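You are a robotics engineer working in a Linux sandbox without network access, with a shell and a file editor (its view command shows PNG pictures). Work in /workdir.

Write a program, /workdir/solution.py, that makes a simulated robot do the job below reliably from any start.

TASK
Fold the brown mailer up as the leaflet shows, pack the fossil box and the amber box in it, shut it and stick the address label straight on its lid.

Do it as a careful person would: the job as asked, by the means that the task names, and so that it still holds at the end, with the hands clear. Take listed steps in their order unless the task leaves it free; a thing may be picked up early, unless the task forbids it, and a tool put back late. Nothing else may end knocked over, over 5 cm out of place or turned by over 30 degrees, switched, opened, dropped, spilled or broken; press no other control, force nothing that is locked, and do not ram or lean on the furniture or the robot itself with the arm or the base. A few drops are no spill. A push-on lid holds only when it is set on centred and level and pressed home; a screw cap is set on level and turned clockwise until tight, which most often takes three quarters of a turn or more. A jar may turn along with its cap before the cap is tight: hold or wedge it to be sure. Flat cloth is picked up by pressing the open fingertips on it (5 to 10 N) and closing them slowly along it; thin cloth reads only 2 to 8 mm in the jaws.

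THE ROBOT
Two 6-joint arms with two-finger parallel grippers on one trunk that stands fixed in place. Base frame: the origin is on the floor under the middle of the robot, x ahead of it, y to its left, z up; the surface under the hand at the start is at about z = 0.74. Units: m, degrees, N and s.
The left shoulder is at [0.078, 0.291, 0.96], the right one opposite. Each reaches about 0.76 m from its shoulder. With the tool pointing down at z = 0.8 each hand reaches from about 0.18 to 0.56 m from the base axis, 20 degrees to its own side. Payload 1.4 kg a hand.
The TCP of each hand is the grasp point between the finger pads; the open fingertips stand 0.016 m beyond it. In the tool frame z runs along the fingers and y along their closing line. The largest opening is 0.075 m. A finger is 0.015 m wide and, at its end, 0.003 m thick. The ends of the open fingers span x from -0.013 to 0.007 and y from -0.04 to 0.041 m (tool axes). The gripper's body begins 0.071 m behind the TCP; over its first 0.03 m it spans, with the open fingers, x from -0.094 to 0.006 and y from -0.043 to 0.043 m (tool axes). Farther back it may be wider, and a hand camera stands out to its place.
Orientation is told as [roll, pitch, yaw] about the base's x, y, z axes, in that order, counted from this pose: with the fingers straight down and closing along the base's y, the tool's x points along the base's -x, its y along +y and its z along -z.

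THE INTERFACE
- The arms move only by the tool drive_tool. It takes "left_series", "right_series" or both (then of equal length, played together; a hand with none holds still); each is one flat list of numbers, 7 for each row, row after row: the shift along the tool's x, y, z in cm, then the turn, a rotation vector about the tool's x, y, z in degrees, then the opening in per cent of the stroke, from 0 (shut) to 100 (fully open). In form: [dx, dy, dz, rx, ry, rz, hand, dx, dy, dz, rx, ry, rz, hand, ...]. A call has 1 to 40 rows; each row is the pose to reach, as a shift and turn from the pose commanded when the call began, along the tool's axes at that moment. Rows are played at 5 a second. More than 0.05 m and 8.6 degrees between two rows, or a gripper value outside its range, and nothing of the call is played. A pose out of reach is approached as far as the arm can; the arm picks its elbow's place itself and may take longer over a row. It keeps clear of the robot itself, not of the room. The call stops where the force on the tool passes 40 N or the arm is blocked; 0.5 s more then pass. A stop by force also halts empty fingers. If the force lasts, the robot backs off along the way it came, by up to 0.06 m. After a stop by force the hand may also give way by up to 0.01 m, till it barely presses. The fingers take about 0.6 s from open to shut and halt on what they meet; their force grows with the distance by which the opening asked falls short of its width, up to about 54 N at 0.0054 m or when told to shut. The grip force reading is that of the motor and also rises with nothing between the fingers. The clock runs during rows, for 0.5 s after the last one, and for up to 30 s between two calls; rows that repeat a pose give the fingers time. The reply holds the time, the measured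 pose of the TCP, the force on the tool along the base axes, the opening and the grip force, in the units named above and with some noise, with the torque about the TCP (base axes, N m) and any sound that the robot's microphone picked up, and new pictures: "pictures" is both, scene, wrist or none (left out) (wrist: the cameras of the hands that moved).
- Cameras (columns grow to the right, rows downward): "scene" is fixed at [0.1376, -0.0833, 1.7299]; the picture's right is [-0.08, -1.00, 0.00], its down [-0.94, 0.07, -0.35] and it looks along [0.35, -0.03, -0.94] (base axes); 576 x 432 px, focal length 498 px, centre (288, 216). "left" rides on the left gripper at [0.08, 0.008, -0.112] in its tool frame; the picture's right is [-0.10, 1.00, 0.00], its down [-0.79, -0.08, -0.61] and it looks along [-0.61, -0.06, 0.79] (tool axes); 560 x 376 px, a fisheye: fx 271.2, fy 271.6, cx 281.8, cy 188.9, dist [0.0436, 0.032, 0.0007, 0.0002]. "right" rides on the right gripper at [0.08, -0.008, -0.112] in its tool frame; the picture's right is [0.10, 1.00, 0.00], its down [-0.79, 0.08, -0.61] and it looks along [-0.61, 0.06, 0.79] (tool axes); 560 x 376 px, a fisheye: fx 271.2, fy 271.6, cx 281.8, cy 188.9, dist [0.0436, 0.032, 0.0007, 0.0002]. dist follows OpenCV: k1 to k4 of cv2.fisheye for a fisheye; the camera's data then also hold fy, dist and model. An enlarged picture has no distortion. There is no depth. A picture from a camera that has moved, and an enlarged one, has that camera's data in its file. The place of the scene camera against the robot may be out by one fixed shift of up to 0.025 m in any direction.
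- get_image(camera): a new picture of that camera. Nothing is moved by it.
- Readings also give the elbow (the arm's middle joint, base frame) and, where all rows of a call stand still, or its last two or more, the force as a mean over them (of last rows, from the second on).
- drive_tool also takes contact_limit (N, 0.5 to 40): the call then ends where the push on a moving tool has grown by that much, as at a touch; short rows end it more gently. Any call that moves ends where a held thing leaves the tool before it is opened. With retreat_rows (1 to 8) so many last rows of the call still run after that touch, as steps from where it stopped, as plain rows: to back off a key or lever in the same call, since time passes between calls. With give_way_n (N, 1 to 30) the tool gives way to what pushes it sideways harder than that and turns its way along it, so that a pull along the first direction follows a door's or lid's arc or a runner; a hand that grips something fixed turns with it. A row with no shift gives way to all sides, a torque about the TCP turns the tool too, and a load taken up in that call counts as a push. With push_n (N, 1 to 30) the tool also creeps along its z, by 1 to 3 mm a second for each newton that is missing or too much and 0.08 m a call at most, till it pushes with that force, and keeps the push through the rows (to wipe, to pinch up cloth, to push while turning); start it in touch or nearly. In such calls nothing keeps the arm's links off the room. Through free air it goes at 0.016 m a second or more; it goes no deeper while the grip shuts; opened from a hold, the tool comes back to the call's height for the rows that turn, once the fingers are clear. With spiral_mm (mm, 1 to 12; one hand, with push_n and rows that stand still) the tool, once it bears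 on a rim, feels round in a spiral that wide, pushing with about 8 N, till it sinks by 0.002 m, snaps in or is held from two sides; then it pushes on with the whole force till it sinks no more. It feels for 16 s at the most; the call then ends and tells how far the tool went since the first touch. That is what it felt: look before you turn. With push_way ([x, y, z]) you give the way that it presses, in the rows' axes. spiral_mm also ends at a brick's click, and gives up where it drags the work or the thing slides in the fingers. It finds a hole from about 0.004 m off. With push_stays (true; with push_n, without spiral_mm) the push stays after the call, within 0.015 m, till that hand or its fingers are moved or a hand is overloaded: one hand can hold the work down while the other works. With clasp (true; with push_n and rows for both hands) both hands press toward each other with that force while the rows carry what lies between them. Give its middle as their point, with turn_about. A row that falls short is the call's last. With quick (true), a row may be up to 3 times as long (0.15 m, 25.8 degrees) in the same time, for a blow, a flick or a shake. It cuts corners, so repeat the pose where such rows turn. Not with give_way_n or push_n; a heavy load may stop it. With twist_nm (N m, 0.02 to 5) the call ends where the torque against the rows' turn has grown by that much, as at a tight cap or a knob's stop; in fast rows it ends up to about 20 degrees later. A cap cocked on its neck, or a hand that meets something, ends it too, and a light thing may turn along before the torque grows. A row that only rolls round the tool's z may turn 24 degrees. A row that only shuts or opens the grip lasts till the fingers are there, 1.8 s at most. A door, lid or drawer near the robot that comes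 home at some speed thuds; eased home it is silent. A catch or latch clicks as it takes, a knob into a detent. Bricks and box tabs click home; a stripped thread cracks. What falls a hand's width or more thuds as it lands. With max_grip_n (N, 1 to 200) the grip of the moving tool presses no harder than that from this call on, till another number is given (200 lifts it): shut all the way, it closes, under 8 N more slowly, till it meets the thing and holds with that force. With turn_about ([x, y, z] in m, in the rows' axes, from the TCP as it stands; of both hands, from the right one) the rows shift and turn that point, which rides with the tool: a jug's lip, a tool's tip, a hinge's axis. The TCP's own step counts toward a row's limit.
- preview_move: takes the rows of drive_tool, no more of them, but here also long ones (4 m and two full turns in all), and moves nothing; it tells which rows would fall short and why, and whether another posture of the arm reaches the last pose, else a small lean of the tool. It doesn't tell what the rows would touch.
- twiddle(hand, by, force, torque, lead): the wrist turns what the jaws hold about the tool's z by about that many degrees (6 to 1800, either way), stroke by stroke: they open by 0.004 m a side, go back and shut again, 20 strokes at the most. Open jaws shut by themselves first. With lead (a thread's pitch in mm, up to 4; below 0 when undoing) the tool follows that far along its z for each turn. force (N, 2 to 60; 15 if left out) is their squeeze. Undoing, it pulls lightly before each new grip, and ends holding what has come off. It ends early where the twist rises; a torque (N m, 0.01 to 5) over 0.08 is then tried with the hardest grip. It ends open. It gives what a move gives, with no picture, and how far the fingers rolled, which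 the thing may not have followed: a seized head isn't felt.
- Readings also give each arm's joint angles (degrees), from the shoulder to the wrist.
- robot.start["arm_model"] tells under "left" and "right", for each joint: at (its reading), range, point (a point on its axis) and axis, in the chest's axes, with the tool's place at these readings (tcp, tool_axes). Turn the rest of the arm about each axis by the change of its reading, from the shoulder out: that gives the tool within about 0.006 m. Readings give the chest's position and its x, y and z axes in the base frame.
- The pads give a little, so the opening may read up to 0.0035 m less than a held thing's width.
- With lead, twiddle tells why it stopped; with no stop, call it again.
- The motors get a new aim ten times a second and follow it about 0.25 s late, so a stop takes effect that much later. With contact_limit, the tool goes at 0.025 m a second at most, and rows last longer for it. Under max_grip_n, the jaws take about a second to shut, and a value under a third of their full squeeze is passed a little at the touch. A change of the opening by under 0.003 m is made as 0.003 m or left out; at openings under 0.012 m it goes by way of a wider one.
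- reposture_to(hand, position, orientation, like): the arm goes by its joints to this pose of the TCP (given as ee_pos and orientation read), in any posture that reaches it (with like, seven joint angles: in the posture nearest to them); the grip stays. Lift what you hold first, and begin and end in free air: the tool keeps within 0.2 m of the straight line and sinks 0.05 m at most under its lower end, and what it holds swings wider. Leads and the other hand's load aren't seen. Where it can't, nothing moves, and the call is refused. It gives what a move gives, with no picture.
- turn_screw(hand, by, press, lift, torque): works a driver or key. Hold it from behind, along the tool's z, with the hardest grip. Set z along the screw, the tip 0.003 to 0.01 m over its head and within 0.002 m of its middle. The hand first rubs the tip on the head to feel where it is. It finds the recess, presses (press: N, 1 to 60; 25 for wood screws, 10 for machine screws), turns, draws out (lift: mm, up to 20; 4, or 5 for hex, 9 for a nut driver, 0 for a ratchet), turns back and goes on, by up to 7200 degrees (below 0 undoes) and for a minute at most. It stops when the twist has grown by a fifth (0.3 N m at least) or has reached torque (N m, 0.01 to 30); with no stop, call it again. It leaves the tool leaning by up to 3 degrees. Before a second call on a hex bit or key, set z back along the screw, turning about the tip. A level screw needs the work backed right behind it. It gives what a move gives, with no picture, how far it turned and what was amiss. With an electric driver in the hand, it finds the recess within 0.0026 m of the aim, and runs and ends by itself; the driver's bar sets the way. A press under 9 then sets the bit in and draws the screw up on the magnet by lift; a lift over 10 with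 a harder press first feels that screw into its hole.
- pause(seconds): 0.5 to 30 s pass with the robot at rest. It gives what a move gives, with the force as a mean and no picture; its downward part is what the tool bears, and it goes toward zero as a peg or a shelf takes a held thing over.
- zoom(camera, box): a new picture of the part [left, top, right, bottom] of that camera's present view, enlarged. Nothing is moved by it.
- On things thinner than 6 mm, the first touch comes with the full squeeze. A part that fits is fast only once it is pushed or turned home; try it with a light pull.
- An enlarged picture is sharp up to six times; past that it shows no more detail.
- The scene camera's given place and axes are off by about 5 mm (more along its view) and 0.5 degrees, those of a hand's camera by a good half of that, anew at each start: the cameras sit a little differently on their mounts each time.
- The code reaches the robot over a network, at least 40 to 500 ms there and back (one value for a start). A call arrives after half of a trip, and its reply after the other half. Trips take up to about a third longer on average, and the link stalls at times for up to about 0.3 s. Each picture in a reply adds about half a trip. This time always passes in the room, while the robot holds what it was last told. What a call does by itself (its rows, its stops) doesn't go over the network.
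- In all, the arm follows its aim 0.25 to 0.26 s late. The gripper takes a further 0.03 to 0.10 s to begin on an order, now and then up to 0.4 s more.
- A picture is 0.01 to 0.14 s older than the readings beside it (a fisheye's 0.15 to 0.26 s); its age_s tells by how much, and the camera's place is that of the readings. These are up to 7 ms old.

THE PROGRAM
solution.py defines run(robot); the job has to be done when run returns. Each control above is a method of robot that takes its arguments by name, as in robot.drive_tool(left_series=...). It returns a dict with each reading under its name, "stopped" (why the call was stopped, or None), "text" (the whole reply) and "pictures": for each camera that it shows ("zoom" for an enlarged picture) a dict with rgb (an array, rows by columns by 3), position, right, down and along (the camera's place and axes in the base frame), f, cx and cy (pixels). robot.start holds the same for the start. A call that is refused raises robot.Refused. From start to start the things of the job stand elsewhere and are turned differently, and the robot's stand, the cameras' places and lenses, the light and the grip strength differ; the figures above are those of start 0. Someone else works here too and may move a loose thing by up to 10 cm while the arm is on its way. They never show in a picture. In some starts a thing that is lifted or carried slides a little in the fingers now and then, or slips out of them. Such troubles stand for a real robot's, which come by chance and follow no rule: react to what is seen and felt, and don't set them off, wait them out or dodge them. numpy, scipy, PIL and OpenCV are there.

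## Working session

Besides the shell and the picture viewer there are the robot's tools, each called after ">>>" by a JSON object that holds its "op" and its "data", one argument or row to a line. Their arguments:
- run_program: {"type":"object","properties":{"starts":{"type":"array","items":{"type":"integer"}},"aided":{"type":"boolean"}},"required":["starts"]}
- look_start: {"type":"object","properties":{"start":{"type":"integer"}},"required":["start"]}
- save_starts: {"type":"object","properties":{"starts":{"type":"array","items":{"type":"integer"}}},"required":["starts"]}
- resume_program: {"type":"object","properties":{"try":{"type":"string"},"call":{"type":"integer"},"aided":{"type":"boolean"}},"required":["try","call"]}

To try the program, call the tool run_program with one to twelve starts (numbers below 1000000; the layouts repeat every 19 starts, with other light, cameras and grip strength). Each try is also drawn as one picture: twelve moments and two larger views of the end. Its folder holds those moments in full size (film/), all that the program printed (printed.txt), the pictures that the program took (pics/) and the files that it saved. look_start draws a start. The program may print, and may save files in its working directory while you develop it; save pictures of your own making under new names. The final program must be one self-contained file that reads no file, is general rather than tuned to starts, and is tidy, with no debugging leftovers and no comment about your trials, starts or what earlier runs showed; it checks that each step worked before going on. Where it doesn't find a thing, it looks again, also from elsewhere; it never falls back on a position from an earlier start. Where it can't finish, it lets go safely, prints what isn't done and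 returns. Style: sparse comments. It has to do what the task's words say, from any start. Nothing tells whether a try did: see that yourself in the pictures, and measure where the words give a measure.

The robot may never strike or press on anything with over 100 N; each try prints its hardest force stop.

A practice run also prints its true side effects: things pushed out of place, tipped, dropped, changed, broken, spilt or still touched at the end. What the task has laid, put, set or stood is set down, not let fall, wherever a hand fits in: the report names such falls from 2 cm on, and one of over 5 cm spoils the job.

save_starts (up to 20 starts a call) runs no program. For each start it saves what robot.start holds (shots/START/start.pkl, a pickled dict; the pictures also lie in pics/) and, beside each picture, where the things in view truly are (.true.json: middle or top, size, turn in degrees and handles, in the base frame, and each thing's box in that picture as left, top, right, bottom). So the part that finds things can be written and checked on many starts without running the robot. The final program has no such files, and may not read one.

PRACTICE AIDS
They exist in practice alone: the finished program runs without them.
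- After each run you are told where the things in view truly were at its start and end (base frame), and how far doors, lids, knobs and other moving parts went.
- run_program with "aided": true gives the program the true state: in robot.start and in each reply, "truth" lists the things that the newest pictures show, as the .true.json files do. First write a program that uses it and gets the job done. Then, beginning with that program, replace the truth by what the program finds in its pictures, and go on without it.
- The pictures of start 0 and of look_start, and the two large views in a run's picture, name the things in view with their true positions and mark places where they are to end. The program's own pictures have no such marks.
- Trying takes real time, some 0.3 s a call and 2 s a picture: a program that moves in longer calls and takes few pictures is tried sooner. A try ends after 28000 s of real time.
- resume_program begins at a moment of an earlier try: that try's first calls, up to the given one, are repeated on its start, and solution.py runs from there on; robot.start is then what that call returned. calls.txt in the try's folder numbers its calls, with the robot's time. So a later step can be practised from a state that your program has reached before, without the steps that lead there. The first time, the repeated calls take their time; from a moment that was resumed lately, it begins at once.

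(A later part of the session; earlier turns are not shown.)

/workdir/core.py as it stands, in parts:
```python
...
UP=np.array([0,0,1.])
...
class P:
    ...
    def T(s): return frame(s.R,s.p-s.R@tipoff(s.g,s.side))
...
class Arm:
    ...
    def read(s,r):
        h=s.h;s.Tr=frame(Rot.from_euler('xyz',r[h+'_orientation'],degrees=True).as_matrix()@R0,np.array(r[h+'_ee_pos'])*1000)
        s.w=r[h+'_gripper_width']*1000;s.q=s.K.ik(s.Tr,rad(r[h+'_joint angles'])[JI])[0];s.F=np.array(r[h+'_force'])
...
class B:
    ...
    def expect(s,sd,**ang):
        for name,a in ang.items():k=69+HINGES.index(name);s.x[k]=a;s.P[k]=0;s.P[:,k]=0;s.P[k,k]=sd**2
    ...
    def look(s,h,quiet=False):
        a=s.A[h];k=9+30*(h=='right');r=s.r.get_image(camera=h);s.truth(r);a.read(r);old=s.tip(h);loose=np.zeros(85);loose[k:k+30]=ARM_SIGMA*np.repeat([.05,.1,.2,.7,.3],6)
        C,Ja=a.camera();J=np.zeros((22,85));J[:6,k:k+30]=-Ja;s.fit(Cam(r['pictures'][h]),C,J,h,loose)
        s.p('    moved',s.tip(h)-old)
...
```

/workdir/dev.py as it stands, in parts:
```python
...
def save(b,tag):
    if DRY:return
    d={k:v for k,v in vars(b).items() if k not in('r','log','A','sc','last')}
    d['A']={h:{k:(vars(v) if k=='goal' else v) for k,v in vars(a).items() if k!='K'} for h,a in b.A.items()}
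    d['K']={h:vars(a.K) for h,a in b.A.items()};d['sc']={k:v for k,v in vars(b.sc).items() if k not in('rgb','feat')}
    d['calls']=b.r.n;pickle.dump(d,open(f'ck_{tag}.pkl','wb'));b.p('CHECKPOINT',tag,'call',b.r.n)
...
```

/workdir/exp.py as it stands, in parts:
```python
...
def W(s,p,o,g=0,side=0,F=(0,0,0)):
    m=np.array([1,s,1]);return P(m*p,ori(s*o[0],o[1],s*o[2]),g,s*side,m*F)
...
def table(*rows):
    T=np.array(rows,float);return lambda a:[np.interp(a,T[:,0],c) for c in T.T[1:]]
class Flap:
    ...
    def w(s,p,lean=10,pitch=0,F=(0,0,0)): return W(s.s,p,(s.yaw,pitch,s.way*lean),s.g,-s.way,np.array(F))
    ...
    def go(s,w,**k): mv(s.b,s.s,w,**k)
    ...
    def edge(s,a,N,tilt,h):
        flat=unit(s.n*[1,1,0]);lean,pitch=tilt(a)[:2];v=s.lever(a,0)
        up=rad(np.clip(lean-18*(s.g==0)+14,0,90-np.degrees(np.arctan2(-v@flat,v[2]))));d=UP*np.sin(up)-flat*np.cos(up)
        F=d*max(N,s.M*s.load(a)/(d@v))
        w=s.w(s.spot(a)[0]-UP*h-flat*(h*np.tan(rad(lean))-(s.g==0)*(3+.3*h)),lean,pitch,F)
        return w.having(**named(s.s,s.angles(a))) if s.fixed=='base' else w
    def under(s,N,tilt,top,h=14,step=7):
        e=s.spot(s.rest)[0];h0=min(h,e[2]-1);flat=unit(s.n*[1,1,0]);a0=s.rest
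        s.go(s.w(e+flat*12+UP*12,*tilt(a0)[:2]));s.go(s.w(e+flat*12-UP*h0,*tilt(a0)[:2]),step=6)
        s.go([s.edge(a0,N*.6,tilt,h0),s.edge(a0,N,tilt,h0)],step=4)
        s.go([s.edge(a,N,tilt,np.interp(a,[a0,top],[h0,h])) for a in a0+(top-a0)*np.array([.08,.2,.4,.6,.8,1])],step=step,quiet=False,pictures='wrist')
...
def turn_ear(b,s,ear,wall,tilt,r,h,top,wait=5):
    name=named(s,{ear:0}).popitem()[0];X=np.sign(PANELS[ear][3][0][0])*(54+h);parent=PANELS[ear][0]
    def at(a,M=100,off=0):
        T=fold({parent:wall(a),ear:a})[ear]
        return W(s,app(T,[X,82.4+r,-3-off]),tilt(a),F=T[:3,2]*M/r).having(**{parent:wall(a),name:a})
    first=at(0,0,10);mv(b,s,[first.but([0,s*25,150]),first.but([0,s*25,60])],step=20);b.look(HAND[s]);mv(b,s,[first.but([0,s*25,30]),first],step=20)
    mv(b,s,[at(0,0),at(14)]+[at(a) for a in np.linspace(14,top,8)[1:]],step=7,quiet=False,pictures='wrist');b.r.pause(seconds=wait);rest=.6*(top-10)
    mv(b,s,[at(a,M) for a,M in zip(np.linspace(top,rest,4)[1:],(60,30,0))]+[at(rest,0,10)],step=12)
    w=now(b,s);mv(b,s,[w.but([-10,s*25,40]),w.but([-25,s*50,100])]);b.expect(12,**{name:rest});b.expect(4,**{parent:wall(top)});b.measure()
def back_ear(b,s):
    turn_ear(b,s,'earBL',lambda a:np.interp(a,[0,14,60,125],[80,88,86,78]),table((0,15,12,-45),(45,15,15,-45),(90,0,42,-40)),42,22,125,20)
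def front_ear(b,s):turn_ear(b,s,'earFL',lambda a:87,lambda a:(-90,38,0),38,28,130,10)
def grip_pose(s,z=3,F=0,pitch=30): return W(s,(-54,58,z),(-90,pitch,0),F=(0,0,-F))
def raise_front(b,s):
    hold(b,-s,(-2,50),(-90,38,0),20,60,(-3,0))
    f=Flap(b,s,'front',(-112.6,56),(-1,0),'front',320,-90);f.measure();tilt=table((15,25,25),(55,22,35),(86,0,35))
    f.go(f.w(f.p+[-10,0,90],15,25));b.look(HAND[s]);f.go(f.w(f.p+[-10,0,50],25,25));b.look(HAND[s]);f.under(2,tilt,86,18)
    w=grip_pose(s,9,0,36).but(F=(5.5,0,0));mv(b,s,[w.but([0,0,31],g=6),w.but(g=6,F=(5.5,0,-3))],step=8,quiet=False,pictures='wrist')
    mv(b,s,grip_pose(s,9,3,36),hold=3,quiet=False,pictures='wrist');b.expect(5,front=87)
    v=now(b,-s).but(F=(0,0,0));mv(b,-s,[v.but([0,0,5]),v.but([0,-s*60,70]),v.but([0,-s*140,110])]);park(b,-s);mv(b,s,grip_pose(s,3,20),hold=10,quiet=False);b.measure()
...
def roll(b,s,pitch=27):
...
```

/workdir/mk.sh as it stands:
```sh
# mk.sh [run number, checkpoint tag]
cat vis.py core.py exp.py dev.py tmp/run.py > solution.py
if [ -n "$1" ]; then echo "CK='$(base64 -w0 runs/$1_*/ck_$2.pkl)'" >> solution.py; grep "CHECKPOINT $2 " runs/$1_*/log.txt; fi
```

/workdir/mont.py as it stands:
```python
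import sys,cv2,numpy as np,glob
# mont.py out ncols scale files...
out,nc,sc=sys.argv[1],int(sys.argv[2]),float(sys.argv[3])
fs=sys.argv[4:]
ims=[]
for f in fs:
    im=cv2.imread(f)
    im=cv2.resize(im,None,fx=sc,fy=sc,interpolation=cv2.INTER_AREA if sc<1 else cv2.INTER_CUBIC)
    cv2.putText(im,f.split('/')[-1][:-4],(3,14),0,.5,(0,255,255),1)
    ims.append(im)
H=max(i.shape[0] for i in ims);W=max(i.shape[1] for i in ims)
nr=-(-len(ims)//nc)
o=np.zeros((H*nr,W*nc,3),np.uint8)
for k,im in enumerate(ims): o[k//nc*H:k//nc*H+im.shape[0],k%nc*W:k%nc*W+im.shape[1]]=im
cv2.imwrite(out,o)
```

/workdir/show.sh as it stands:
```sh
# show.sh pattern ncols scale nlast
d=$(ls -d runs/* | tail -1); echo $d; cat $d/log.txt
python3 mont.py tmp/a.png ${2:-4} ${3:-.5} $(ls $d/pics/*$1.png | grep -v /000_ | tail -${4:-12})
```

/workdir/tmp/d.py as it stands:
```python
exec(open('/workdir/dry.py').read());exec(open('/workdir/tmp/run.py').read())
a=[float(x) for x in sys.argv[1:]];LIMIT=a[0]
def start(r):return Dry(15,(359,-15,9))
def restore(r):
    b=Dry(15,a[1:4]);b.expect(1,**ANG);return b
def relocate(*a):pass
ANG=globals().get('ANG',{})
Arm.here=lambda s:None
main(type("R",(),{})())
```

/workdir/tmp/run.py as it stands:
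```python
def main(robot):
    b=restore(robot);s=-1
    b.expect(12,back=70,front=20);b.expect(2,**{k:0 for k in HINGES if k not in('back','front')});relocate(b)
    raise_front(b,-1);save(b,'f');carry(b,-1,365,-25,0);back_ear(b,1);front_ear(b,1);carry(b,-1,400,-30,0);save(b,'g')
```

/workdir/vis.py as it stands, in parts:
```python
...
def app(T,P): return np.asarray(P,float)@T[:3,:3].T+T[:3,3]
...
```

>>> {"op": "resume_program", "data": {
  "try": "runs/043_start15",
  "call": 109,
  "aided": true
}}

```text
start 15: the program ran to its end; ended at 235 s after 3 calls; force stops 0; side effects: none; picture: runs/046_start15/film.png
truly, at the start (base frame, m): brown mailer middle [0.359, -0.015, 0.741], turned -81.0 degrees; fossil box middle [0.484, 0.263, 0.753], turned -87.0 degrees; brown mailer inside top [0.363, -0.015, 0.743], turned -81.0 degrees; amber box middle [0.388, 0.258, 0.753], turned -87.0 degrees; address label middle [0.444, -0.408, 0.815], turned -64.0 degrees; brown mailer right front ear middle [0.295, -0.133, 0.741], turned to -0.0 degrees (shut 90.0, open 0.0); brown mailer left inner wall middle [0.33, 0.163, 0.741], turned to 0.0 degrees (shut 90.0, open 0.0); brown mailer right outer wall middle [0.378, -0.129, 0.741], turned to -0.0 degrees (shut 90.0, open 0.0); brown mailer left wall top middle [0.335, 0.131, 0.741], turned to 0.0 degrees (shut 90.0, open 0.0); brown mailer right wall top middle [0.383, -0.162, 0.741], turned to 0.0 degrees (shut 90.0, open 0.0); brown mailer left outer wall middle [0.341, 0.099, 0.741], turned to -0.0 degrees (shut 90.0, open 0.0); brown mailer front wall middle [0.277, -0.028, 0.741], turned to 0.0 degrees (shut 90.0, open 0.0); brown mailer right inner wall middle [0.388, -0.194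, 0.741], turned to 0.0 degrees (shut 90.0, open 0.0); swap tray middle [0.436, 0.26, 0.746], turned -87.0 degrees; brown mailer left back ear middle [0.423, 0.103, 0.741], turned to 0.0 degrees (shut 90.0, open 0.0); brown mailer right back ear middle [0.457, -0.107, 0.741], turned to 0.0 degrees (shut 90.0, open 0.0)
truly, at the end (base frame, m): brown mailer middle [0.398, -0.026, 0.742], turned -93.0 degrees; fossil box middle [0.484, 0.263, 0.753], turned -87.0 degrees; brown mailer inside top [0.402, -0.026, 0.743], turned -93.0 degrees; amber box middle [0.388, 0.258, 0.753], turned -87.0 degrees; address label middle [0.444, -0.408, 0.815], turned -64.0 degrees; brown mailer left outer wall middle [0.405, 0.09, 0.742], turned to 0.0 degrees (shut 90.0, open 0.0); brown mailer left back ear middle [0.466, 0.077, 0.768], turned to -1.3 degrees (shut 90.0, open 0.0); brown mailer back wall middle [0.46, -0.029, 0.77], turned to 74.6 degrees (shut 90.0, open 0.0); brown mailer left wall top middle [0.407, 0.123, 0.742], turned to -0.1 degrees (shut 90.0, open 0.0); brown mailer left front ear middle [0.323, 0.085, 0.748], turned to 0.0 degrees (shut 90.0, open 0.0); brown mailer left lid wing middle [0.487, 0.065, 0.85], turned to 0.0 degrees (shut 90.0, open 0.0); brown mailer front wall middle [0.316, -0.021, 0.749], turned to 13.9 degrees (shut 90.0, open 0.0); brown mailer lid middle [0.481, -0.03, 0.849], turned to 0.6 degrees (shut 90.0, open 0.0); brown mailer left inner wall middle [0.409, 0.155, 0.741], turned to 0.1 degrees (shut 90.0, open 0.0); brown mailer right inner wall middle [0.387, -0.206, 0.742], turned to 0.0 degrees (shut 90.0, open 0.0); brown mailer right lid wing middle [0.475, -0.126, 0.85], turned to 1.4 degrees (shut 90.0, open 0.0)
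truly, parts that move: brown mailer right front ear turns from 90 (shut) to 0 (open) degrees: -0 at the start, -0 to -0 on the way, -0 at the end; brown mailer left inner wall turns from 90 (shut) to 0 (open) degrees: 0 at the start, 0 to 0.1 on the way, 0.1 at the end; brown mailer right outer wall turns from 90 (shut) to 0 (open) degrees: -0 at the start, -0 to -0 on the way, 0 at the end; brown mailer left wall top turns from 90 (shut) to 0 (open) degrees: 0 at the start, -0.1 to 0 on the way, -0.1 at the end; brown mailer right wall top turns from 90 (shut) to 0 (open) degrees: 0 at the start, 0 to 0 on the way, -0 at the end; brown mailer left outer wall turns from 90 (shut) to 0 (open) degrees: -0 at the start, -0 to -0 on the way, 0 at the end; brown mailer front wall turns from 90 (shut) to 0 (open) degrees: 0 at the start, 0 to 13.9 on the way, 13.9 at the end; brown mailer right inner wall turns from 90 (shut) to 0 (open) degrees: 0 at the start, 0 to 0 on the way, 0 at the end
[('main', 570), ('raise_front', 516), ('hold', 420), ('look', 332), ('read', 262)] KeyError('left_orientation')
```

```bash
cd /workdir && bash show.sh '' 4 .75 12; cat $(ls -d runs/* | tail -1)/printed.txt
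```

```text
runs/046_start15
look scene 110 n 326 M [397.3 -25.4] [-3.5] ([0.398, -0.026], -3.0) front=16 back=75
[('main', 570), ('raise_front', 516), ('hold', 420), ('look', 332), ('read', 262)] KeyError('left_orientation')
```

```bash
cd /workdir && sed -i 's/s.truth(r);a.read(r);/s.truth(r);/' core.py && bash mk.sh 043 e
```

```text
CHECKPOINT e call 109
```

>>> {"op": "resume_program", "data": {
  "try": "runs/043_start15",
  "call": 109,
  "aided": true
}}

```text
start 15: the program ran to its end; ended at 253 s after 14 calls; force stops 1, the hardest at 42 N; side effects: swap box is still touched; swap box front is still touched; picture: runs/047_start15/film.png
truly, at the start (base frame, m): brown mailer middle [0.359, -0.015, 0.741], turned -81.0 degrees; fossil box middle [0.484, 0.263, 0.753], turned -87.0 degrees; brown mailer inside top [0.363, -0.015, 0.743], turned -81.0 degrees; amber box middle [0.388, 0.258, 0.753], turned -87.0 degrees; address label middle [0.444, -0.408, 0.815], turned -64.0 degrees; brown mailer right front ear middle [0.295, -0.133, 0.741], turned to -0.0 degrees (shut 90.0, open 0.0); brown mailer left inner wall middle [0.33, 0.163, 0.741], turned to 0.0 degrees (shut 90.0, open 0.0); brown mailer right outer wall middle [0.378, -0.129, 0.741], turned to -0.0 degrees (shut 90.0, open 0.0); brown mailer left wall top middle [0.335, 0.131, 0.741], turned to 0.0 degrees (shut 90.0, open 0.0); brown mailer right wall top middle [0.383, -0.162, 0.741], turned to 0.0 degrees (shut 90.0, open 0.0); brown mailer left outer wall middle [0.341, 0.099, 0.741], turned to -0.0 degrees (shut 90.0, open 0.0); brown mailer front wall middle [0.277, -0.028, 0.741], turned to 0.0 degrees (shut 90.0, open 0.0); brown mailer right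 inner wall middle [0.388, -0.194, 0.741], turned to 0.0 degrees (shut 90.0, open 0.0); swap tray middle [0.436, 0.26, 0.746], turned -87.0 degrees; brown mailer left back ear middle [0.423, 0.103, 0.741], turned to 0.0 degrees (shut 90.0, open 0.0); brown mailer right back ear middle [0.457, -0.107, 0.741], turned to 0.0 degrees (shut 90.0, open 0.0)
truly, at the end (base frame, m): brown mailer middle [0.398, -0.026, 0.741], turned -94.0 degrees; fossil box middle [0.484, 0.263, 0.753], turned -87.0 degrees; brown mailer inside top [0.402, -0.027, 0.743], turned -94.0 degrees; amber box middle [0.388, 0.258, 0.753], turned -87.0 degrees; address label middle [0.444, -0.408, 0.815], turned -64.0 degrees; brown mailer right front ear middle [0.31, -0.127, 0.748], turned to 0.0 degrees (shut 90.0, open 0.0); brown mailer left outer wall middle [0.406, 0.089, 0.742], turned to 0.0 degrees (shut 90.0, open 0.0); brown mailer front wall middle [0.316, -0.021, 0.748], turned to 12.7 degrees (shut 90.0, open 0.0); brown mailer left back ear middle [0.467, 0.076, 0.768], turned to -1.3 degrees (shut 90.0, open 0.0); brown mailer back wall middle [0.46, -0.03, 0.77], turned to 74.6 degrees (shut 90.0, open 0.0); brown mailer left wall top middle [0.408, 0.122, 0.742], turned to -0.1 degrees (shut 90.0, open 0.0); brown mailer left front ear middle [0.324, 0.085, 0.748], turned to 0.0 degrees (shut 90.0, open 0.0); brown mailer left inner wall middle [0.41, 0.154, 0.742], turned to 0.1 degrees (shut 90.0, open 0.0); brown mailer right outer wall middle [0.391, -0.142, 0.742], turned to 0.0 degrees (shut 90.0, open 0.0); brown mailer left lid wing middle [0.487, 0.064, 0.85], turned to 0.0 degrees (shut 90.0, open 0.0); brown mailer lid middle [0.481, -0.032, 0.849], turned to 0.6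 degrees (shut 90.0, open 0.0)
truly, parts that move: brown mailer right front ear turns from 90 (shut) to 0 (open) degrees: -0 at the start, -0 to -0 on the way, 0 at the end; brown mailer left inner wall turns from 90 (shut) to 0 (open) degrees: 0 at the start, 0 to 0.1 on the way, 0.1 at the end; brown mailer right outer wall turns from 90 (shut) to 0 (open) degrees: -0 at the start, -0 to -0 on the way, 0 at the end; brown mailer left wall top turns from 90 (shut) to 0 (open) degrees: 0 at the start, -0.1 to 0 on the way, -0.1 at the end; brown mailer right wall top turns from 90 (shut) to 0 (open) degrees: 0 at the start, 0 to 0 on the way, -0 at the end; brown mailer left outer wall turns from 90 (shut) to 0 (open) degrees: -0 at the start, -0 to -0 on the way, 0 at the end; brown mailer front wall turns from 90 (shut) to 0 (open) degrees: 0 at the start, 0 to 13.9 on the way, 12.7 at the end; brown mailer right inner wall turns from 90 (shut) to 0 (open) degrees: 0 at the start, 0 to 0 on the way, 0 at the end
[('main', 570), ('raise_front', 518), ('under', 471), ('go', 450), ('mv', 415), ('go', 368)] RuntimeError("['stopped in row 4 (right hand): the force on the tool passed its limit at 42 N (the readings are from after the stop); the commanded pose is now the measured one']")
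```

```bash
cd /workdir && bash show.sh '' 4 .75 12; cat $(ls -d runs/* | tail -1)/printed.txt
```

```text
runs/047_start15
look scene 110 n 327 M [397.3 -25.4] [-3.5] ([0.398, -0.026], -3.0) front=16 back=75
look left 112 n 177 M [397.7 -30. ] [-3.7] ([0.398, -0.026], -3.0) front=15(14) back=75(75)
    moved [-1.3  4.6  0.9]
look scene 116 n 258 M [397.7 -29.9] [-3.7] ([0.398, -0.026], -3.0) front=15(14) back=75(75)
look right 118 n 138 M [396.4 -28.5] [-3.9] ([0.398, -0.026], -3.0) front=15(14) back=75(75)
    moved [ 2.  -7.5 -3. ]
look right 120 n 138 M [396. -28.] [-4.1] ([0.398, -0.026], -3.0) front=15(14) back=75(75)
    moved [ 0.2 -3.4 -1.3]
   TEXT ['stopped in row 4 (right hand): the force on the tool passed its limit at 42 N (the readings are from after the stop); the commanded pose is now the measured one']
STOP right [-127.1  -58.4    5.6] want [-103.1  -56.     1. ] [-1.3, 0.2, 2.1] [-0.03, 0.03, 0.0] [55.3, 15.8, 0.0, 153.4, -26.3, 95.9, -42.7] [0.112, -0.2242, 1.2139]
[('main', 570), ('raise_front', 518), ('under', 471), ('go', 450), ('mv', 415), ('go', 368)] RuntimeError("['stopped in row 4 (right hand): the force on the tool passed its limit at 42 N (the readings are from after the stop); the commanded pose is now the measured one']")
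```

```bash
cd /workdir && python3 - <<'E'
e=open('exp.py').read()
e=e.replace("h0=min(h,e[2]-1);","h0=min(h,e[2]-7);")
e=e.replace("""        s.go(s.w(e+flat*12+UP*12,*tilt(a0)[:2]));s.go(s.w(e+flat*12-UP*h0,*tilt(a0)[:2]),step=6)
""","""        s.go(s.w(e+flat*12+UP*22,*tilt(a0)[:2]));s.go(s.w(e+flat*12+UP*6,*tilt(a0)[:2]),step=6,free=1,quiet=False);s.go(s.w(e+flat*12-UP*h0,*tilt(a0)[:2]),step=6,quiet=False)
""")
e=e.replace("s.go([s.edge(a0,N*.6,tilt,h0),s.edge(a0,N,tilt,h0)],step=4)","s.go([s.edge(a0,N*.6,tilt,h0),s.edge(a0,N,tilt,h0)],step=4,quiet=False)")
open('exp.py','w').write(e)
E
bash mk.sh 043 e
```

```text
CHECKPOINT e call 109
```

>>> {"op": "resume_program", "data": {
  "try": "runs/043_start15",
  "call": 109,
  "aided": true
}}

```text
start 15: the program ran to its end; ended at 359 s after 47 calls; force stops 0; side effects: swap box front is still touched; picture: runs/048_start15/film.png
truly, at the start (base frame, m): brown mailer middle [0.359, -0.015, 0.741], turned -81.0 degrees; fossil box middle [0.484, 0.263, 0.753], turned -87.0 degrees; brown mailer inside top [0.363, -0.015, 0.743], turned -81.0 degrees; amber box middle [0.388, 0.258, 0.753], turned -87.0 degrees; address label middle [0.444, -0.408, 0.815], turned -64.0 degrees; brown mailer right front ear middle [0.295, -0.133, 0.741], turned to -0.0 degrees (shut 90.0, open 0.0); brown mailer left inner wall middle [0.33, 0.163, 0.741], turned to 0.0 degrees (shut 90.0, open 0.0); brown mailer right outer wall middle [0.378, -0.129, 0.741], turned to -0.0 degrees (shut 90.0, open 0.0); brown mailer left wall top middle [0.335, 0.131, 0.741], turned to 0.0 degrees (shut 90.0, open 0.0); brown mailer right wall top middle [0.383, -0.162, 0.741], turned to 0.0 degrees (shut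 90.0, open 0.0); brown mailer left outer wall middle [0.341, 0.099, 0.741], turned to -0.0 degrees (shut 90.0, open 0.0); brown mailer front wall middle [0.277, -0.028, 0.741], turned to 0.0 degrees (shut 90.0, open 0.0); brown mailer right inner wall middle [0.388, -0.194, 0.741], turned to 0.0 degrees (shut 90.0, open 0.0); swap tray middle [0.436, 0.26, 0.746], turned -87.0 degrees; brown mailer left back ear middle [0.423, 0.103, 0.741], turned to 0.0 degrees (shut 90.0, open 0.0); brown mailer right back ear middle [0.457, -0.107, 0.741], turned to 0.0 degrees (shut 90.0, open 0.0)
truly, at the end (base frame, m): brown mailer middle [0.386, -0.024, 0.742], turned -88.0 degrees; fossil box middle [0.484, 0.263, 0.753], turned -87.0 degrees; brown mailer inside top [0.39, -0.023, 0.743], turned -88.0 degrees; address label middle [0.444, -0.408, 0.815], turned -64.0 degrees; brown mailer right front ear middle [0.338, -0.132, 0.77], turned to 0.0 degrees (shut 90.0, open 0.0); brown mailer front wall middle [0.333, -0.026, 0.771], turned to 91.2 degrees (shut 90.0, open 0.0); brown mailer right outer wall middle [0.391, -0.139, 0.742], turned to 0.1 degrees (shut 90.0, open 0.0); brown mailer right wall top middle [0.393, -0.172, 0.742], turned to -0.0 degrees (shut 90.0, open 0.0); brown mailer right back ear middle [0.452, -0.127, 0.769], turned to -1.3 degrees (shut 90.0, open 0.0); brown mailer right inner wall middle [0.394, -0.204, 0.742], turned to 0.0 degrees (shut 90.0, open 0.0); brown mailer back wall middle [0.448, -0.021, 0.77], turned to 75.6 degrees (shut 90.0, open 0.0); brown mailer left front ear middle [0.353, 0.058, 0.769], turned to 88.8 degrees (shut 90.0, open 0.0); brown mailer left inner wall middle [0.379, 0.157, 0.742], turned to 0.1 degrees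 (shut 90.0, open 0.0); brown mailer left wall top middle [0.38, 0.125, 0.742], turned to -0.1 degrees (shut 90.0, open 0.0); brown mailer left lid wing middle [0.464, 0.076, 0.85], turned to 0.0 degrees (shut 90.0, open 0.0); brown mailer left outer wall middle [0.381, 0.092, 0.742], turned to 0.3 degrees (shut 90.0, open 0.0)
truly, parts that move: brown mailer right front ear turns from 90 (shut) to 0 (open) degrees: -0 at the start, -0 to -0 on the way, 0 at the end; brown mailer left inner wall turns from 90 (shut) to 0 (open) degrees: 0 at the start, 0 to 0.1 on the way, 0.1 at the end; brown mailer right outer wall turns from 90 (shut) to 0 (open) degrees: -0 at the start, -0 to 0.1 on the way, 0.1 at the end; brown mailer left wall top turns from 90 (shut) to 0 (open) degrees: 0 at the start, -0.1 to 0 on the way, -0.1 at the end; brown mailer right wall top turns from 90 (shut) to 0 (open) degrees: 0 at the start, 0 to 0 on the way, -0 at the end; brown mailer left outer wall turns from 90 (shut) to 0 (open) degrees: -0 at the start, -0 to 0.4 on the way, 0.3 at the end; brown mailer front wall turns from 90 (shut) to 0 (open) degrees: 0 at the start, 0 to 91.2 on the way, 91.2 at the end; brown mailer right inner wall turns from 90 (shut) to 0 (open) degrees: 0 at the start, 0 to 0 on the way, 0 at the end
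```

```bash
cd /workdir && bash show.sh '' 4 .75 12; cat $(ls -d runs/* | tail -1)/printed.txt
```

```text
runs/048_start15
look scene 110 n 326 M [397.3 -25.4] [-3.5] ([0.398, -0.026], -3.0) front=16 back=75
look left 112 n 185 M [397.4 -30. ] [-3.7] ([0.398, -0.026], -3.0) front=15(14) back=75(75)
    moved [-1.2  4.6  0.7]
look scene 116 n 260 M [397.5 -30. ] [-3.7] ([0.398, -0.026], -3.0) front=15(14) back=75(75)
look right 118 n 135 M [396.2 -28.3] [-3.9] ([0.398, -0.026], -3.0) front=15(14) back=75(75)
    moved [ 1.6 -7.9 -3.2]
look right 120 n 155 M [395.6 -27.9] [-4.2] ([0.398, -0.026], -3.0) front=15(14) back=75(75)
    moved [ 0.6 -2.3 -1. ]
 r t 251.3 want [-122.5  -56.    22.9] err [-2.3 -0.8 -2.1] rot [-0.4  0.2  0.2] F [-0.3 -0.7  1.9] w 29.0
 r t 252.6 want [-122.5  -56.     7. ] err [-0.7 -0.5 -0.2] rot [ 0.1 -0.  -0.1] F [ 0.4  0.2 -0.6] w 29.0
 r t 254.4 want [-105.9  -56.     7. ] err [-16.9  -3.1  -1.7] rot [-0.   3.2  1.2] F [  9.4   4.1 -11.7] w 29.4
 r t 257.2 want [-58.1 -56.   41.9] err [-0.7  2.   2.5] rot [ 1.2 -0.6  0.7] F [ 5.9  0.2 -1.1] w 29.4
   t 257.2 [0.398, -0.026, 0.741] -3.0 0 back=75 front=87 earBL=-1 earFL=-14 earBR=-1
 r t 259.2 want [-54. -58.   9.] err [4.9 1.9 4.1] rot [ 0.5 -0.8  0.3] F [ 5.4  0.9 -5.3] w 5.8
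   t 259.2 [0.401, -0.025, 0.741] -1.0 0 back=74 front=88 earBL=-1 earFL=-9 earBR=-1
 r t 261.5 want [-54. -58.   9.] err [6.1 4.3 2.1] rot [ 0.9 -1.7  1.3] F [-0.9 -1.3 -1.7] w 2.1
   t 261.5 [0.401, -0.025, 0.741] -1.0 0 back=74 front=89 earBL=-1 earFL=-15 earBR=-1
 r t 275.5 want [-54. -58.   3.] err [3.1 8.3 7.7] rot [4.2 0.5 1.1] F [  0.6  -0.  -23.4] w 2.1
look scene 132 n 219 M [395.6 -27.7] [-4.1] ([0.401, -0.026], -2.0) front=88(91) back=74(74)
CHECKPOINT f call 132
 r t 283.3 want [-54.  -58.1   3. ] err [ 9.9 11.4  7. ] rot [ 3.2 -1.9  0.1] F [ -0.7  -1.8 -20.2] w 2.1
look scene 136 n 229 M [373.9 -23.1] [-1.] ([0.382, -0.021], 0.0) front=88(88) back=74(74)
look left 138 n 131 M [376.8 -23.6] [-1.1] ([0.382, -0.021], 0.0) front=88(88) back=74
    moved [-4.5 -1.3  1.5]
 l t 295.9 want [22.5 61.9 30.6] err [ 7.3 -7.4 11.4] rot [-1.9 -1.8 -0.4] F [-0.4  0.2  0.2] w 0.0
   t 295.9 [0.382, -0.021, 0.741] 0.0 0 back=76 front=88 earBL=29 earFL=-4
look scene 144 n 240 M [377.2 -23.5] [-1.] ([0.382, -0.021], 0.0) front=87(88) back=76(76) earFL=-1(-4) earBL=70
look left 146 n 124 M [377.5 -23.4] [-1.1] ([0.382, -0.021], 0.0) front=87(88) back=77(76) earFL=-1(-4) earBL=70
    moved [-0.4 -0.2  0.7]
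 l t 335.3 want [-23.6  61.3  31. ] err [-5.  -5.5  3.2] rot [-1.7  1.3 -0.5] F [-0.7 -1.3 -1.2] w 0.0
   t 335.3 [0.381, -0.021, 0.741] 0.0 0 back=76 front=88 earBL=29 earFL=148 earBR=-1
look scene 152 n 196 M [377.7 -23.3] [-1.] ([0.381, -0.021], 0.0) front=87(88) back=76(76) earFL=70(89) earBL=70
 r t 358.9 want [-65.7 -61.    3. ] err [-4.4 12.6  6.3] rot [2.9 0.8 1.3] F [  1.4  -1.9 -22. ] w 1.9
look scene 156 n 225 M [389.  -27.2] [1.5] ([0.386, -0.024], 2.0) front=88(91) back=76(76) earFL=71(89) earBL=70
CHECKPOINT g call 156
```

View /workdir/tmp/a.png

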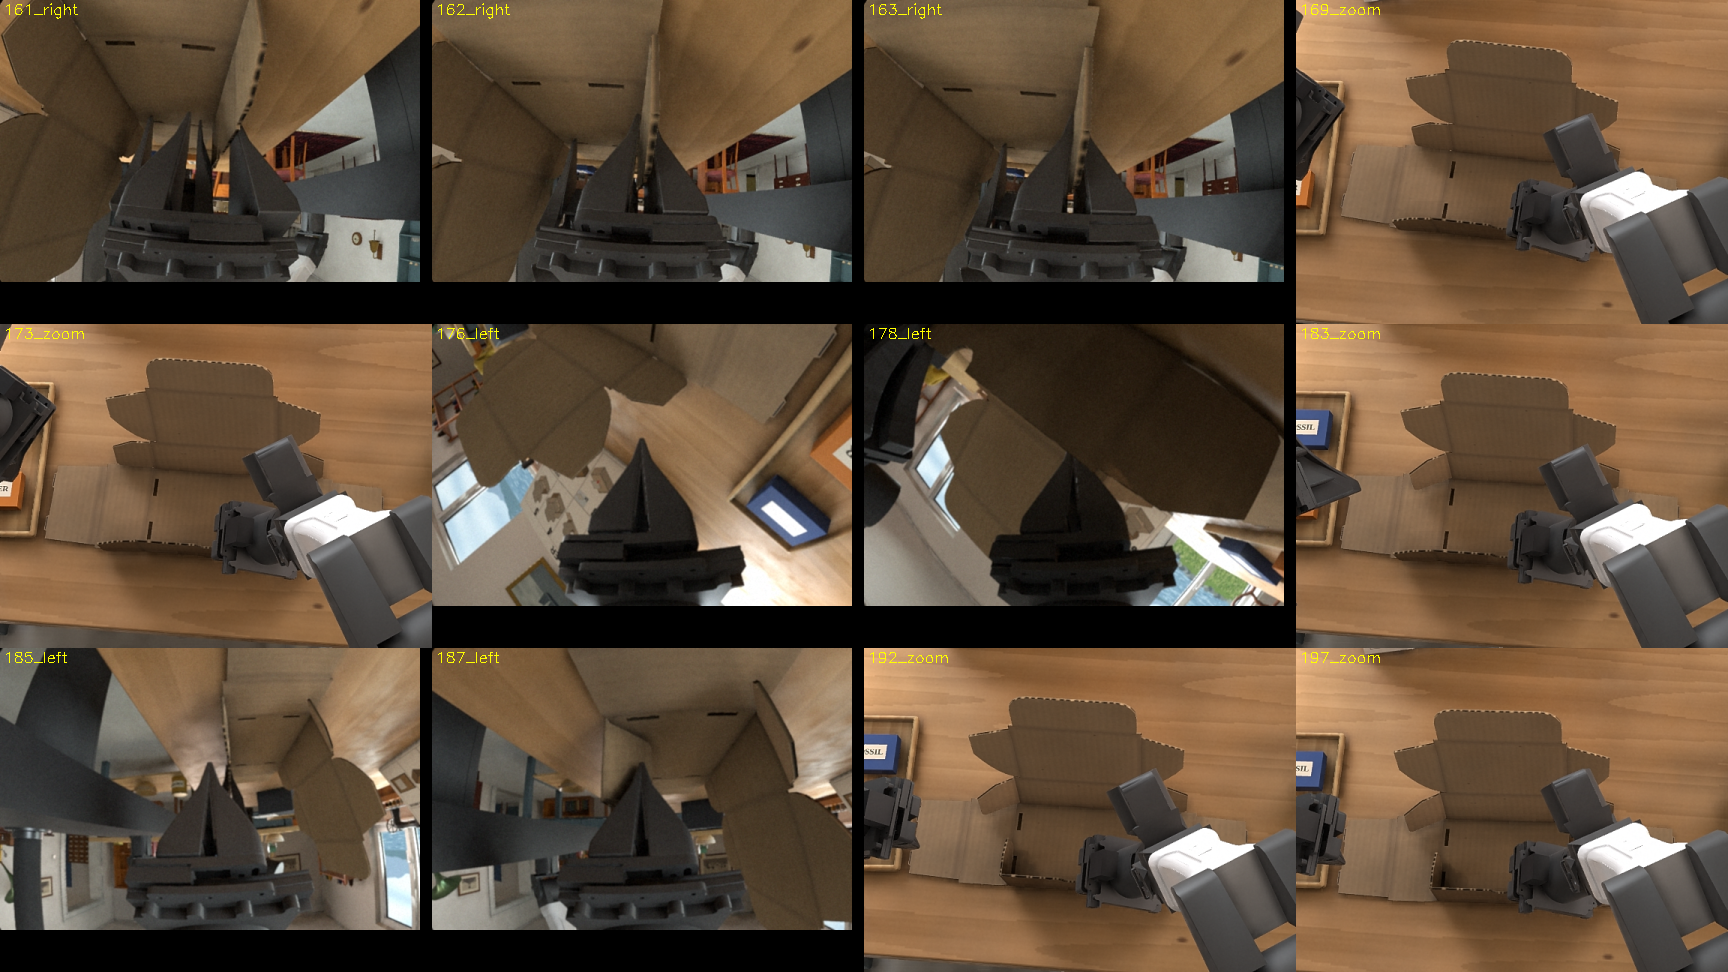

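```bash
cd /workdir && python3 - <<'E'
e=open('exp.py').read()
e=e.replace("return W(s,app(T,[X,82.4+r,-3-off]),tilt(a),F=T[:3,2]*M/r)","return W(s,app(T,[X,82.4+r-min(a,60)/6,-3-off]),tilt(a),F=T[:3,2]*M/r)")
e=e.replace("[80,88,86,78]),table((0,15,12,-45),(45,15,15,-45),(90,0,42,-40)),42,22,125,20)","[78,86,82,76]),table((0,15,12,-45),(45,15,15,-45),(90,0,42,-40)),39,22,120,20)")
e=e.replace("38,28,130,10)","38,28,118,10)")
e=e.replace("b.expect(12,**{name:rest})","b.expect(25,**{name:rest})")
open('exp.py','w').write(e)
E
cat > tmp/run.py <<'E'
ANG=dict(back=76,front=14)
def main(robot):
    b=restore(robot);s=-1
    raise_front(b,-1);back_ear(b,1);front_ear(b,1);b.expect(1,earBL=75,earFL=80);roll(b,1)
E
for x in 375 390; do echo $x; python3 tmp/d.py 6 $x -28 0 | grep -v "{'out z': ..}"; done
```

```text
375
raise_front:134 r [-122.6  -56.    51.4] {'BODY': 176}
under:86 r [-122.9  -56.    37.6] {'BODY': 169}
under:86 r [-122.9  -56.    21.6] {'BODY': 163}
under:86 r [-122.9  -56.     7. ] {'BODY': 163}
under:87 r [-106.9  -56.     7. ] {'fing-front': 2, 'arm': 40}
under:88 r [-58.1 -56.   41.9] {'fing-front': 0, 'arm': 41}
raise_front:135 r [-54. -58.   9.] {'fing-front': 0, 'fing-earFR': 0, 'arm': 33}
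raise_front:136 r [-54. -58.   9.] {'fing-front': 0, 'fing-earFR': 1, 'arm': 33}
raise_front:137 l [ -2. 190. 113.] {'fing-front': 3, 'fing-earFL': 1, 'body-earFL': 3, 'arm': 32, 'out z': 68}
raise_front:137 r [-54. -58.   3.] {'fing-front': 0, 'fing-earFR': 0, 'body-earFR': 4}
turn_ear:123 l [ 72.7 121.4  19.9] {'fing-earBL': 0, 'out z': 37}
turn_ear:124 l [32.6 71.7 29.2] {'fing-earBL': 0, 'out z': 39}
turn_ear:125 l [ 36.9 107.4  26.2] {'fing-earBL': 0, 'out z': 65}
turn_ear:123 l [-69.8 120.4  28.6] {'fing-earFL': 4, 'out z': 58}
turn_ear:124 l [-28.7  73.1  30.8] {'fing-earFL': 0, 'out z': 59}
turn_ear:125 l [-36.3 107.4  30.4] {'fing-earFL': 0, 'out z': 60}
under:87 l [  0.  206.3   7. ] {'fing-innerL': 2, 'out z': 26}
under:88 l [  0.  157.   52.5] {'fing-innerL': 0, 'out z': 32}
roll:154 l [ -5.  152.4  34.3] {'fing-innerL': 0, 'out z': 64}
roll:154 l [ -5.  131.6  63.6] {'fing-innerL': 0, 'out z': 70}
roll:154 l [-5. 58. 45.] {'fing-earFL': 0, 'fing-outerL': 4}
roll:154 l [-5.  66.6 32.7] {'fing-earFL': 0, 'fing-outerL': 2, 'fing-topL': 5, 'fing-innerL': 3, 'arm': 37}
roll:154 l [-5.  73.9 30.4] {'fing-earFL': 0, 'fing-outerL': 0, 'fing-topL': 2, 'fing-innerL': 2, 'arm': 30}
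roll:155 l [-5.  81.8 30.1] {'fing-earFL': 0, 'fing-outerL': 1, 'fing-topL': 0, 'fing-innerL': 1, 'arm': 31}
roll:156 l [-30.   81.8  90.1] {'fing-earFL': 2, 'arm': 31}
390
under:87 r [-106.9  -56.     7. ] {'fing-front': 2, 'arm': 40}
under:88 r [-58.1 -56.   41.9] {'fing-front': 0, 'arm': 41}
raise_front:135 r [-54. -58.   9.] {'fing-front': 0, 'fing-earFR': 0, 'arm': 33}
raise_front:136 r [-54. -58.   9.] {'fing-front': 0, 'fing-earFR': 1, 'arm': 33}
raise_front:137 l [ -2. 190. 113.] {'fing-front': 3, 'fing-earFL': 1, 'body-earFL': 3, 'arm': 32, 'out z': 68}
raise_front:137 r [-54. -58.   3.] {'fing-front': 0, 'fing-earFR': 0, 'body-earFR': 4}
turn_ear:123 l [ 72.7 121.4  19.9] {'fing-earBL': 0, 'out z': 37}
turn_ear:124 l [32.6 71.7 29.2] {'fing-earBL': 0, 'out z': 39}
turn_ear:125 l [ 36.9 107.4  26.2] {'fing-earBL': 0, 'out z': 65}
turn_ear:123 l [-69.8 120.4  28.6] {'fing-earFL': 4, 'out z': 58}
turn_ear:124 l [-28.7  73.1  30.8] {'fing-earFL': 0, 'out z': 59}
turn_ear:125 l [-36.3 107.4  30.4] {'fing-earFL': 0, 'out z': 60}
under:87 l [  0.  206.3   7. ] {'fing-innerL': 2, 'out z': 26}
under:88 l [  0.  157.   52.5] {'fing-innerL': 0, 'out z': 32}
roll:154 l [ -5.  152.4  34.3] {'fing-innerL': 0, 'out z': 64}
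roll:154 l [ -5.  131.6  63.6] {'fing-innerL': 0, 'out z': 70}
roll:154 l [-5. 58. 45.] {'fing-earFL': 0, 'fing-outerL': 4}
roll:154 l [-5.  66.6 32.7] {'fing-earFL': 0, 'fing-outerL': 2, 'fing-topL': 5, 'fing-innerL': 3, 'arm': 37}
roll:154 l [-5.  73.9 30.4] {'fing-earFL': 0, 'fing-outerL': 0, 'fing-topL': 2, 'fing-innerL': 2, 'arm': 30}
roll:155 l [-5.  81.8 30.1] {'fing-earFL': 0, 'fing-outerL': 1, 'fing-topL': 0, 'fing-innerL': 1, 'arm': 31}
roll:156 l [-30.   81.8  90.1] {'fing-earFL': 2, 'arm': 31}
```

```bash
cd /workdir && python3 tmp/d.py -1 400 -28 -3 | grep -v "{'out z': ..}" | grep -v "{'arm"; cat > tmp/run.py <<'E'
def main(robot):
    b=restore(robot);s=-1
    relocate(b);back_ear(b,1);front_ear(b,1);save(b,'g');roll(b,1)
E
bash mk.sh 048 f
```

```text
CHECKPOINT f call 132
```

>>> {"op": "resume_program", "data": {
  "try": "runs/048_start15",
  "call": 132,
  "aided": true
}}

```text
start 15: the program ran to its end; ended at 392 s after 48 calls; force stops 0; side effects: swap box front is still touched; picture: runs/049_start15/film.png
truly, at the start (base frame, m): brown mailer middle [0.359, -0.015, 0.741], turned -81.0 degrees; fossil box middle [0.484, 0.263, 0.753], turned -87.0 degrees; brown mailer inside top [0.363, -0.015, 0.743], turned -81.0 degrees; amber box middle [0.388, 0.258, 0.753], turned -87.0 degrees; address label middle [0.444, -0.408, 0.815], turned -64.0 degrees; brown mailer right front ear middle [0.295, -0.133, 0.741], turned to -0.0 degrees (shut 90.0, open 0.0); brown mailer left inner wall middle [0.33, 0.163, 0.741], turned to 0.0 degrees (shut 90.0, open 0.0); brown mailer right outer wall middle [0.378, -0.129, 0.741], turned to -0.0 degrees (shut 90.0, open 0.0); brown mailer left wall top middle [0.335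, 0.131, 0.741], turned to 0.0 degrees (shut 90.0, open 0.0); brown mailer right wall top middle [0.383, -0.162, 0.741], turned to 0.0 degrees (shut 90.0, open 0.0); brown mailer left outer wall middle [0.341, 0.099, 0.741], turned to -0.0 degrees (shut 90.0, open 0.0); brown mailer front wall middle [0.277, -0.028, 0.741], turned to 0.0 degrees (shut 90.0, open 0.0); brown mailer right inner wall middle [0.388, -0.194, 0.741], turned to 0.0 degrees (shut 90.0, open 0.0); swap tray middle [0.436, 0.26, 0.746], turned -87.0 degrees; brown mailer left back ear middle [0.423, 0.103, 0.741], turned to 0.0 degrees (shut 90.0, open 0.0); brown mailer right back ear middle [0.457, -0.107, 0.741], turned to 0.0 degrees (shut 90.0, open 0.0)
truly, at the end (base frame, m): brown mailer middle [0.401, -0.026, 0.741], turned -93.0 degrees; fossil box middle [0.484, 0.263, 0.753], turned -87.0 degrees; brown mailer inside top [0.405, -0.026, 0.743], turned -93.0 degrees; amber box middle [0.388, 0.258, 0.753], turned -87.0 degrees; address label middle [0.444, -0.408, 0.815], turned -64.0 degrees; brown mailer right front ear middle [0.342, -0.129, 0.77], turned to 0.0 degrees (shut 90.0, open 0.0); brown mailer front wall middle [0.347, -0.023, 0.771], turned to 91.0 degrees (shut 90.0, open 0.0); brown mailer right outer wall middle [0.395, -0.141, 0.742], turned to 0.0 degrees (shut 90.0, open 0.0); brown mailer right wall top middle [0.393, -0.174, 0.742], turned to -0.0 degrees (shut 90.0, open 0.0); brown mailer right back ear middle [0.459, -0.135, 0.768], turned to -1.3 degrees (shut 90.0, open 0.0); brown mailer right inner wall middle [0.392, -0.206, 0.742], turned to 0.0 degrees (shut 90.0, open 0.0); brown mailer back wall middle [0.464, -0.029, 0.77], turned to 71.3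 degrees (shut 90.0, open 0.0); brown mailer left inner wall middle [0.408, 0.129, 0.776], turned to 1.4 degrees (shut 90.0, open 0.0); brown mailer left front ear middle [0.375, 0.061, 0.769], turned to 81.3 degrees (shut 90.0, open 0.0); swap tray middle [0.436, 0.26, 0.746], turned -87.0 degrees; brown mailer left wall top middle [0.408, 0.12, 0.745], turned to 72.1 degrees (shut 90.0, open 0.0)
truly, parts that move: brown mailer right front ear turns from 90 (shut) to 0 (open) degrees: -0 at the start, -0 to -0 on the way, 0 at the end; brown mailer left inner wall turns from 90 (shut) to 0 (open) degrees: 0 at the start, -0.7 to 11.7 on the way, 1.4 at the end; brown mailer right outer wall turns from 90 (shut) to 0 (open) degrees: -0 at the start, -0 to -0 on the way, 0 at the end; brown mailer left wall top turns from 90 (shut) to 0 (open) degrees: 0 at the start, -0.1 to 138.4 on the way, 72.1 at the end; brown mailer right wall top turns from 90 (shut) to 0 (open) degrees: 0 at the start, 0 to 0 on the way, -0 at the end; brown mailer left outer wall turns from 90 (shut) to 0 (open) degrees: -0 at the start, -0 to 11 on the way, 0.5 at the end; brown mailer front wall turns from 90 (shut) to 0 (open) degrees: 0 at the start, 0 to 91.2 on the way, 91 at the end; brown mailer right inner wall turns from 90 (shut) to 0 (open) degrees: 0 at the start, 0 to 0 on the way, 0 at the end
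```

```bash
cd /workdir && bash show.sh '' 5 .66 20; cat $(ls -d runs/* | tail -1)/printed.txt
```

```text
runs/049_start15
look scene 133 n 218 M [396.9 -27.3] [-3.6] ([0.401, -0.026], -2.0) front=89(91) back=74(74)
look left 135 n 122 M [397.8 -27.9] [-3.6] ([0.401, -0.026], -2.0) front=89(91) back=74
    moved [-0.8 -0.9  2.2]
 l t 288.2 want [32.6 71.7 29.2] err [ 2.3 -5.7  6.3] rot [-1.1 -0.9 -0.5] F [ 0.8 -1.  -0.4] w 0.0
   t 288.2 [0.401, -0.026, 0.741] -3.0 0 back=71 front=91 earBL=122 earFL=-4
look scene 141 n 236 M [397.5 -28.3] [-3.6] ([0.401, -0.026], -3.0) front=89(91) back=72(71) earFL=-1(-4) earBL=74(74)
look left 143 n 148 M [397.9 -28.1] [-3.7] ([0.401, -0.026], -3.0) front=89(91) back=72(71) earFL=-1(-4) earBL=74
    moved [-0.9 -0.4  0.6]
 l t 327.5 want [-28.7  73.1  30.8] err [-0.  -4.5  3. ] rot [-1.1  0.4 -0.1] F [-1.  -1.6 -0.6] w 0.0
   t 327.5 [0.401, -0.026, 0.741] -3.0 0 back=71 front=91 earBL=74 earFL=135 earBR=-1
look scene 149 n 250 M [398.  -28.1] [-3.8] ([0.401, -0.026], -3.0) front=89(91) back=72(71) earFL=82(81) earBL=74
CHECKPOINT g call 149
 l t 354.4 want [  0.  207.2  -2. ] err [0.7 2.8 2.4] rot [-0.1  0.3  0.1] F [ 0.2 -3.6 -3.6] w 31.4
 l t 356.9 want [  0.7 170.5  69.2] err [ 1.1 -8.1  0.2] rot [-1.3 -0.6 -0.5] F [-0.1 -0.7 -1.1] w 31.0
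   t 356.9 [0.401, -0.026, 0.741] -3.0 0 front=91 earBL=74 earFL=81 topL=12 earBR=-1
look scene 156 n 240 M [397.9 -28.2] [-3.8] ([0.401, -0.026], -3.0) front=89(91) back=72 earFL=82(81) earBL=74(74) topL=13(12)
 l t 363.6 want [  0.  217.7  21. ] err [0.5 1.3 1. ] rot [ 0.2  0.1 -0.1] F [ 0.1 -0.5 -0.8] w 0.0
 l t 364.8 want [  0.  217.7   7. ] err [-0.7  1.4 -0.2] rot [ 0.2  0.2 -0.1] F [ 0.2 -0.4 -0.3] w 0.0
 l t 366.2 want [  0.  207.4   7. ] err [-1.9  0.3 -2. ] rot [-0.1  0.1  0.2] F [ 0.  -0.7  1.3] w 0.0
 l t 369.7 want [  0.  157.   52.5] err [1.  2.1 1.6] rot [ 0.2 -0.2  0.4] F [ 0.8 -2.4 -1.5] w 0.0
   t 369.7 [0.401, -0.026, 0.741] -3.0 0 front=91 earBL=74 earFL=81 innerL=12 outerL=11 topL=56 earBR=-1
 l t 371.2 want [ -5.  152.4  34.3] err [ 6.1 -7.8  6.7] rot [-1.7 -1.4 -0.3] F [-0.9 -1.5  0.7] w 0.0
   t 371.2 [0.401, -0.026, 0.741] -3.0 0 front=91 earBL=74 earFL=81 innerL=12 outerL=3 topL=86 earBR=-1
   t 371.2 [0.401, -0.026, 0.741] -3.0 0 front=91 earBL=74 earFL=81 innerL=12 outerL=3 topL=86 earBR=-1
 l t 373.3 want [ -5.  131.6  63.6] err [ 0.2 -8.   4.3] rot [-1.4 -0.3 -0.7] F [-0.5 -1.   0.2] w 15.4
   t 373.3 [0.401, -0.026, 0.741] -3.0 0 front=91 earBL=74 earFL=81 innerL=10 outerL=11 topL=94 earBR=-1
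   t 373.3 [0.401, -0.026, 0.741] -3.0 0 front=91 earBL=74 earFL=81 innerL=10 outerL=11 topL=94 earBR=-1
 l t 376.5 want [-5.  68.5 76.8] err [-3.5  3.4 -7.9] rot [1.  0.9 0.1] F [-1.  -0.9  0.3] w 40.3
   t 376.5 [0.401, -0.026, 0.741] -3.0 0 front=91 earBL=79 earFL=81 innerL=9 outerL=7 topL=123 earBR=-1
   t 376.5 [0.401, -0.026, 0.741] -3.0 0 front=91 earBL=79 earFL=81 innerL=9 outerL=7 topL=123 earBR=-1
 l t 378.2 want [-5.  61.7 62.6] err [-3.3  4.8 -6.8] rot [1.1 1.2 0.1] F [-0.3 -1.8 -1.2] w 37.4
   t 378.2 [0.401, -0.026, 0.741] -3.0 0 front=91 earBL=88 earFL=87 innerL=9 outerL=4 topL=138 earBR=-1
   t 378.2 [0.401, -0.026, 0.741] -3.0 0 front=91 earBL=88 earFL=87 innerL=9 outerL=4 topL=138 earBR=-1
 l t 379.9 want [-5. 58. 45.] err [ -5.6 -14.3   2.5] rot [-2.7  0.4 -1.8] F [-0.1 -0.2  0. ] w 31.7
   t 379.9 [0.401, -0.026, 0.741] -3.0 0 back=71 front=91 earBL=74 earFL=115 innerL=1 topL=72 earBR=-1
   t 379.9 [0.401, -0.026, 0.741] -3.0 0 back=71 front=91 earBL=74 earFL=115 innerL=1 topL=72 earBR=-1
 l t 381.6 want [-5.  66.6 32.7] err [ -1.  -19.2   3.5] rot [-3.7 -0.  -1.5] F [-0.5 -0.1  0.4] w 20.6
   t 381.6 [0.401, -0.026, 0.741] -3.0 0 back=71 front=91 earBL=74 earFL=121 innerL=1 topL=72 earBR=-1
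   t 381.6 [0.401, -0.026, 0.741] -3.0 0 back=71 front=91 earBL=74 earFL=121 innerL=1 topL=72 earBR=-1
 l t 382.9 want [-5.  73.9 30.4] err [  1.1 -21.2   2.2] rot [-4.2  0.  -1.5] F [-0.6 -0.3  0.4] w 13.8
   t 382.9 [0.401, -0.026, 0.741] -3.0 0 back=71 front=91 earBL=74 earFL=126 innerL=1 topL=72 earBR=-1
   t 382.9 [0.401, -0.026, 0.741] -3.0 0 back=71 front=91 earBL=74 earFL=126 innerL=1 topL=72 earBR=-1
 l t 385.2 want [-5.  81.8 30.1] err [10.6  1.7  3. ] rot [ 0.3 -2.2  0.5] F [-2.1 -0.4  1. ] w 1.9
   t 385.2 [0.401, -0.026, 0.741] -3.0 0 back=71 front=91 earBL=74 earFL=92 innerL=1 topL=72
look scene 180 n 230 M [398.  -28.1] [-3.8] ([0.401, -0.026], -3.0) front=89(91) back=72(71) earFL=82(81) earBL=74 topL=13(72)
```

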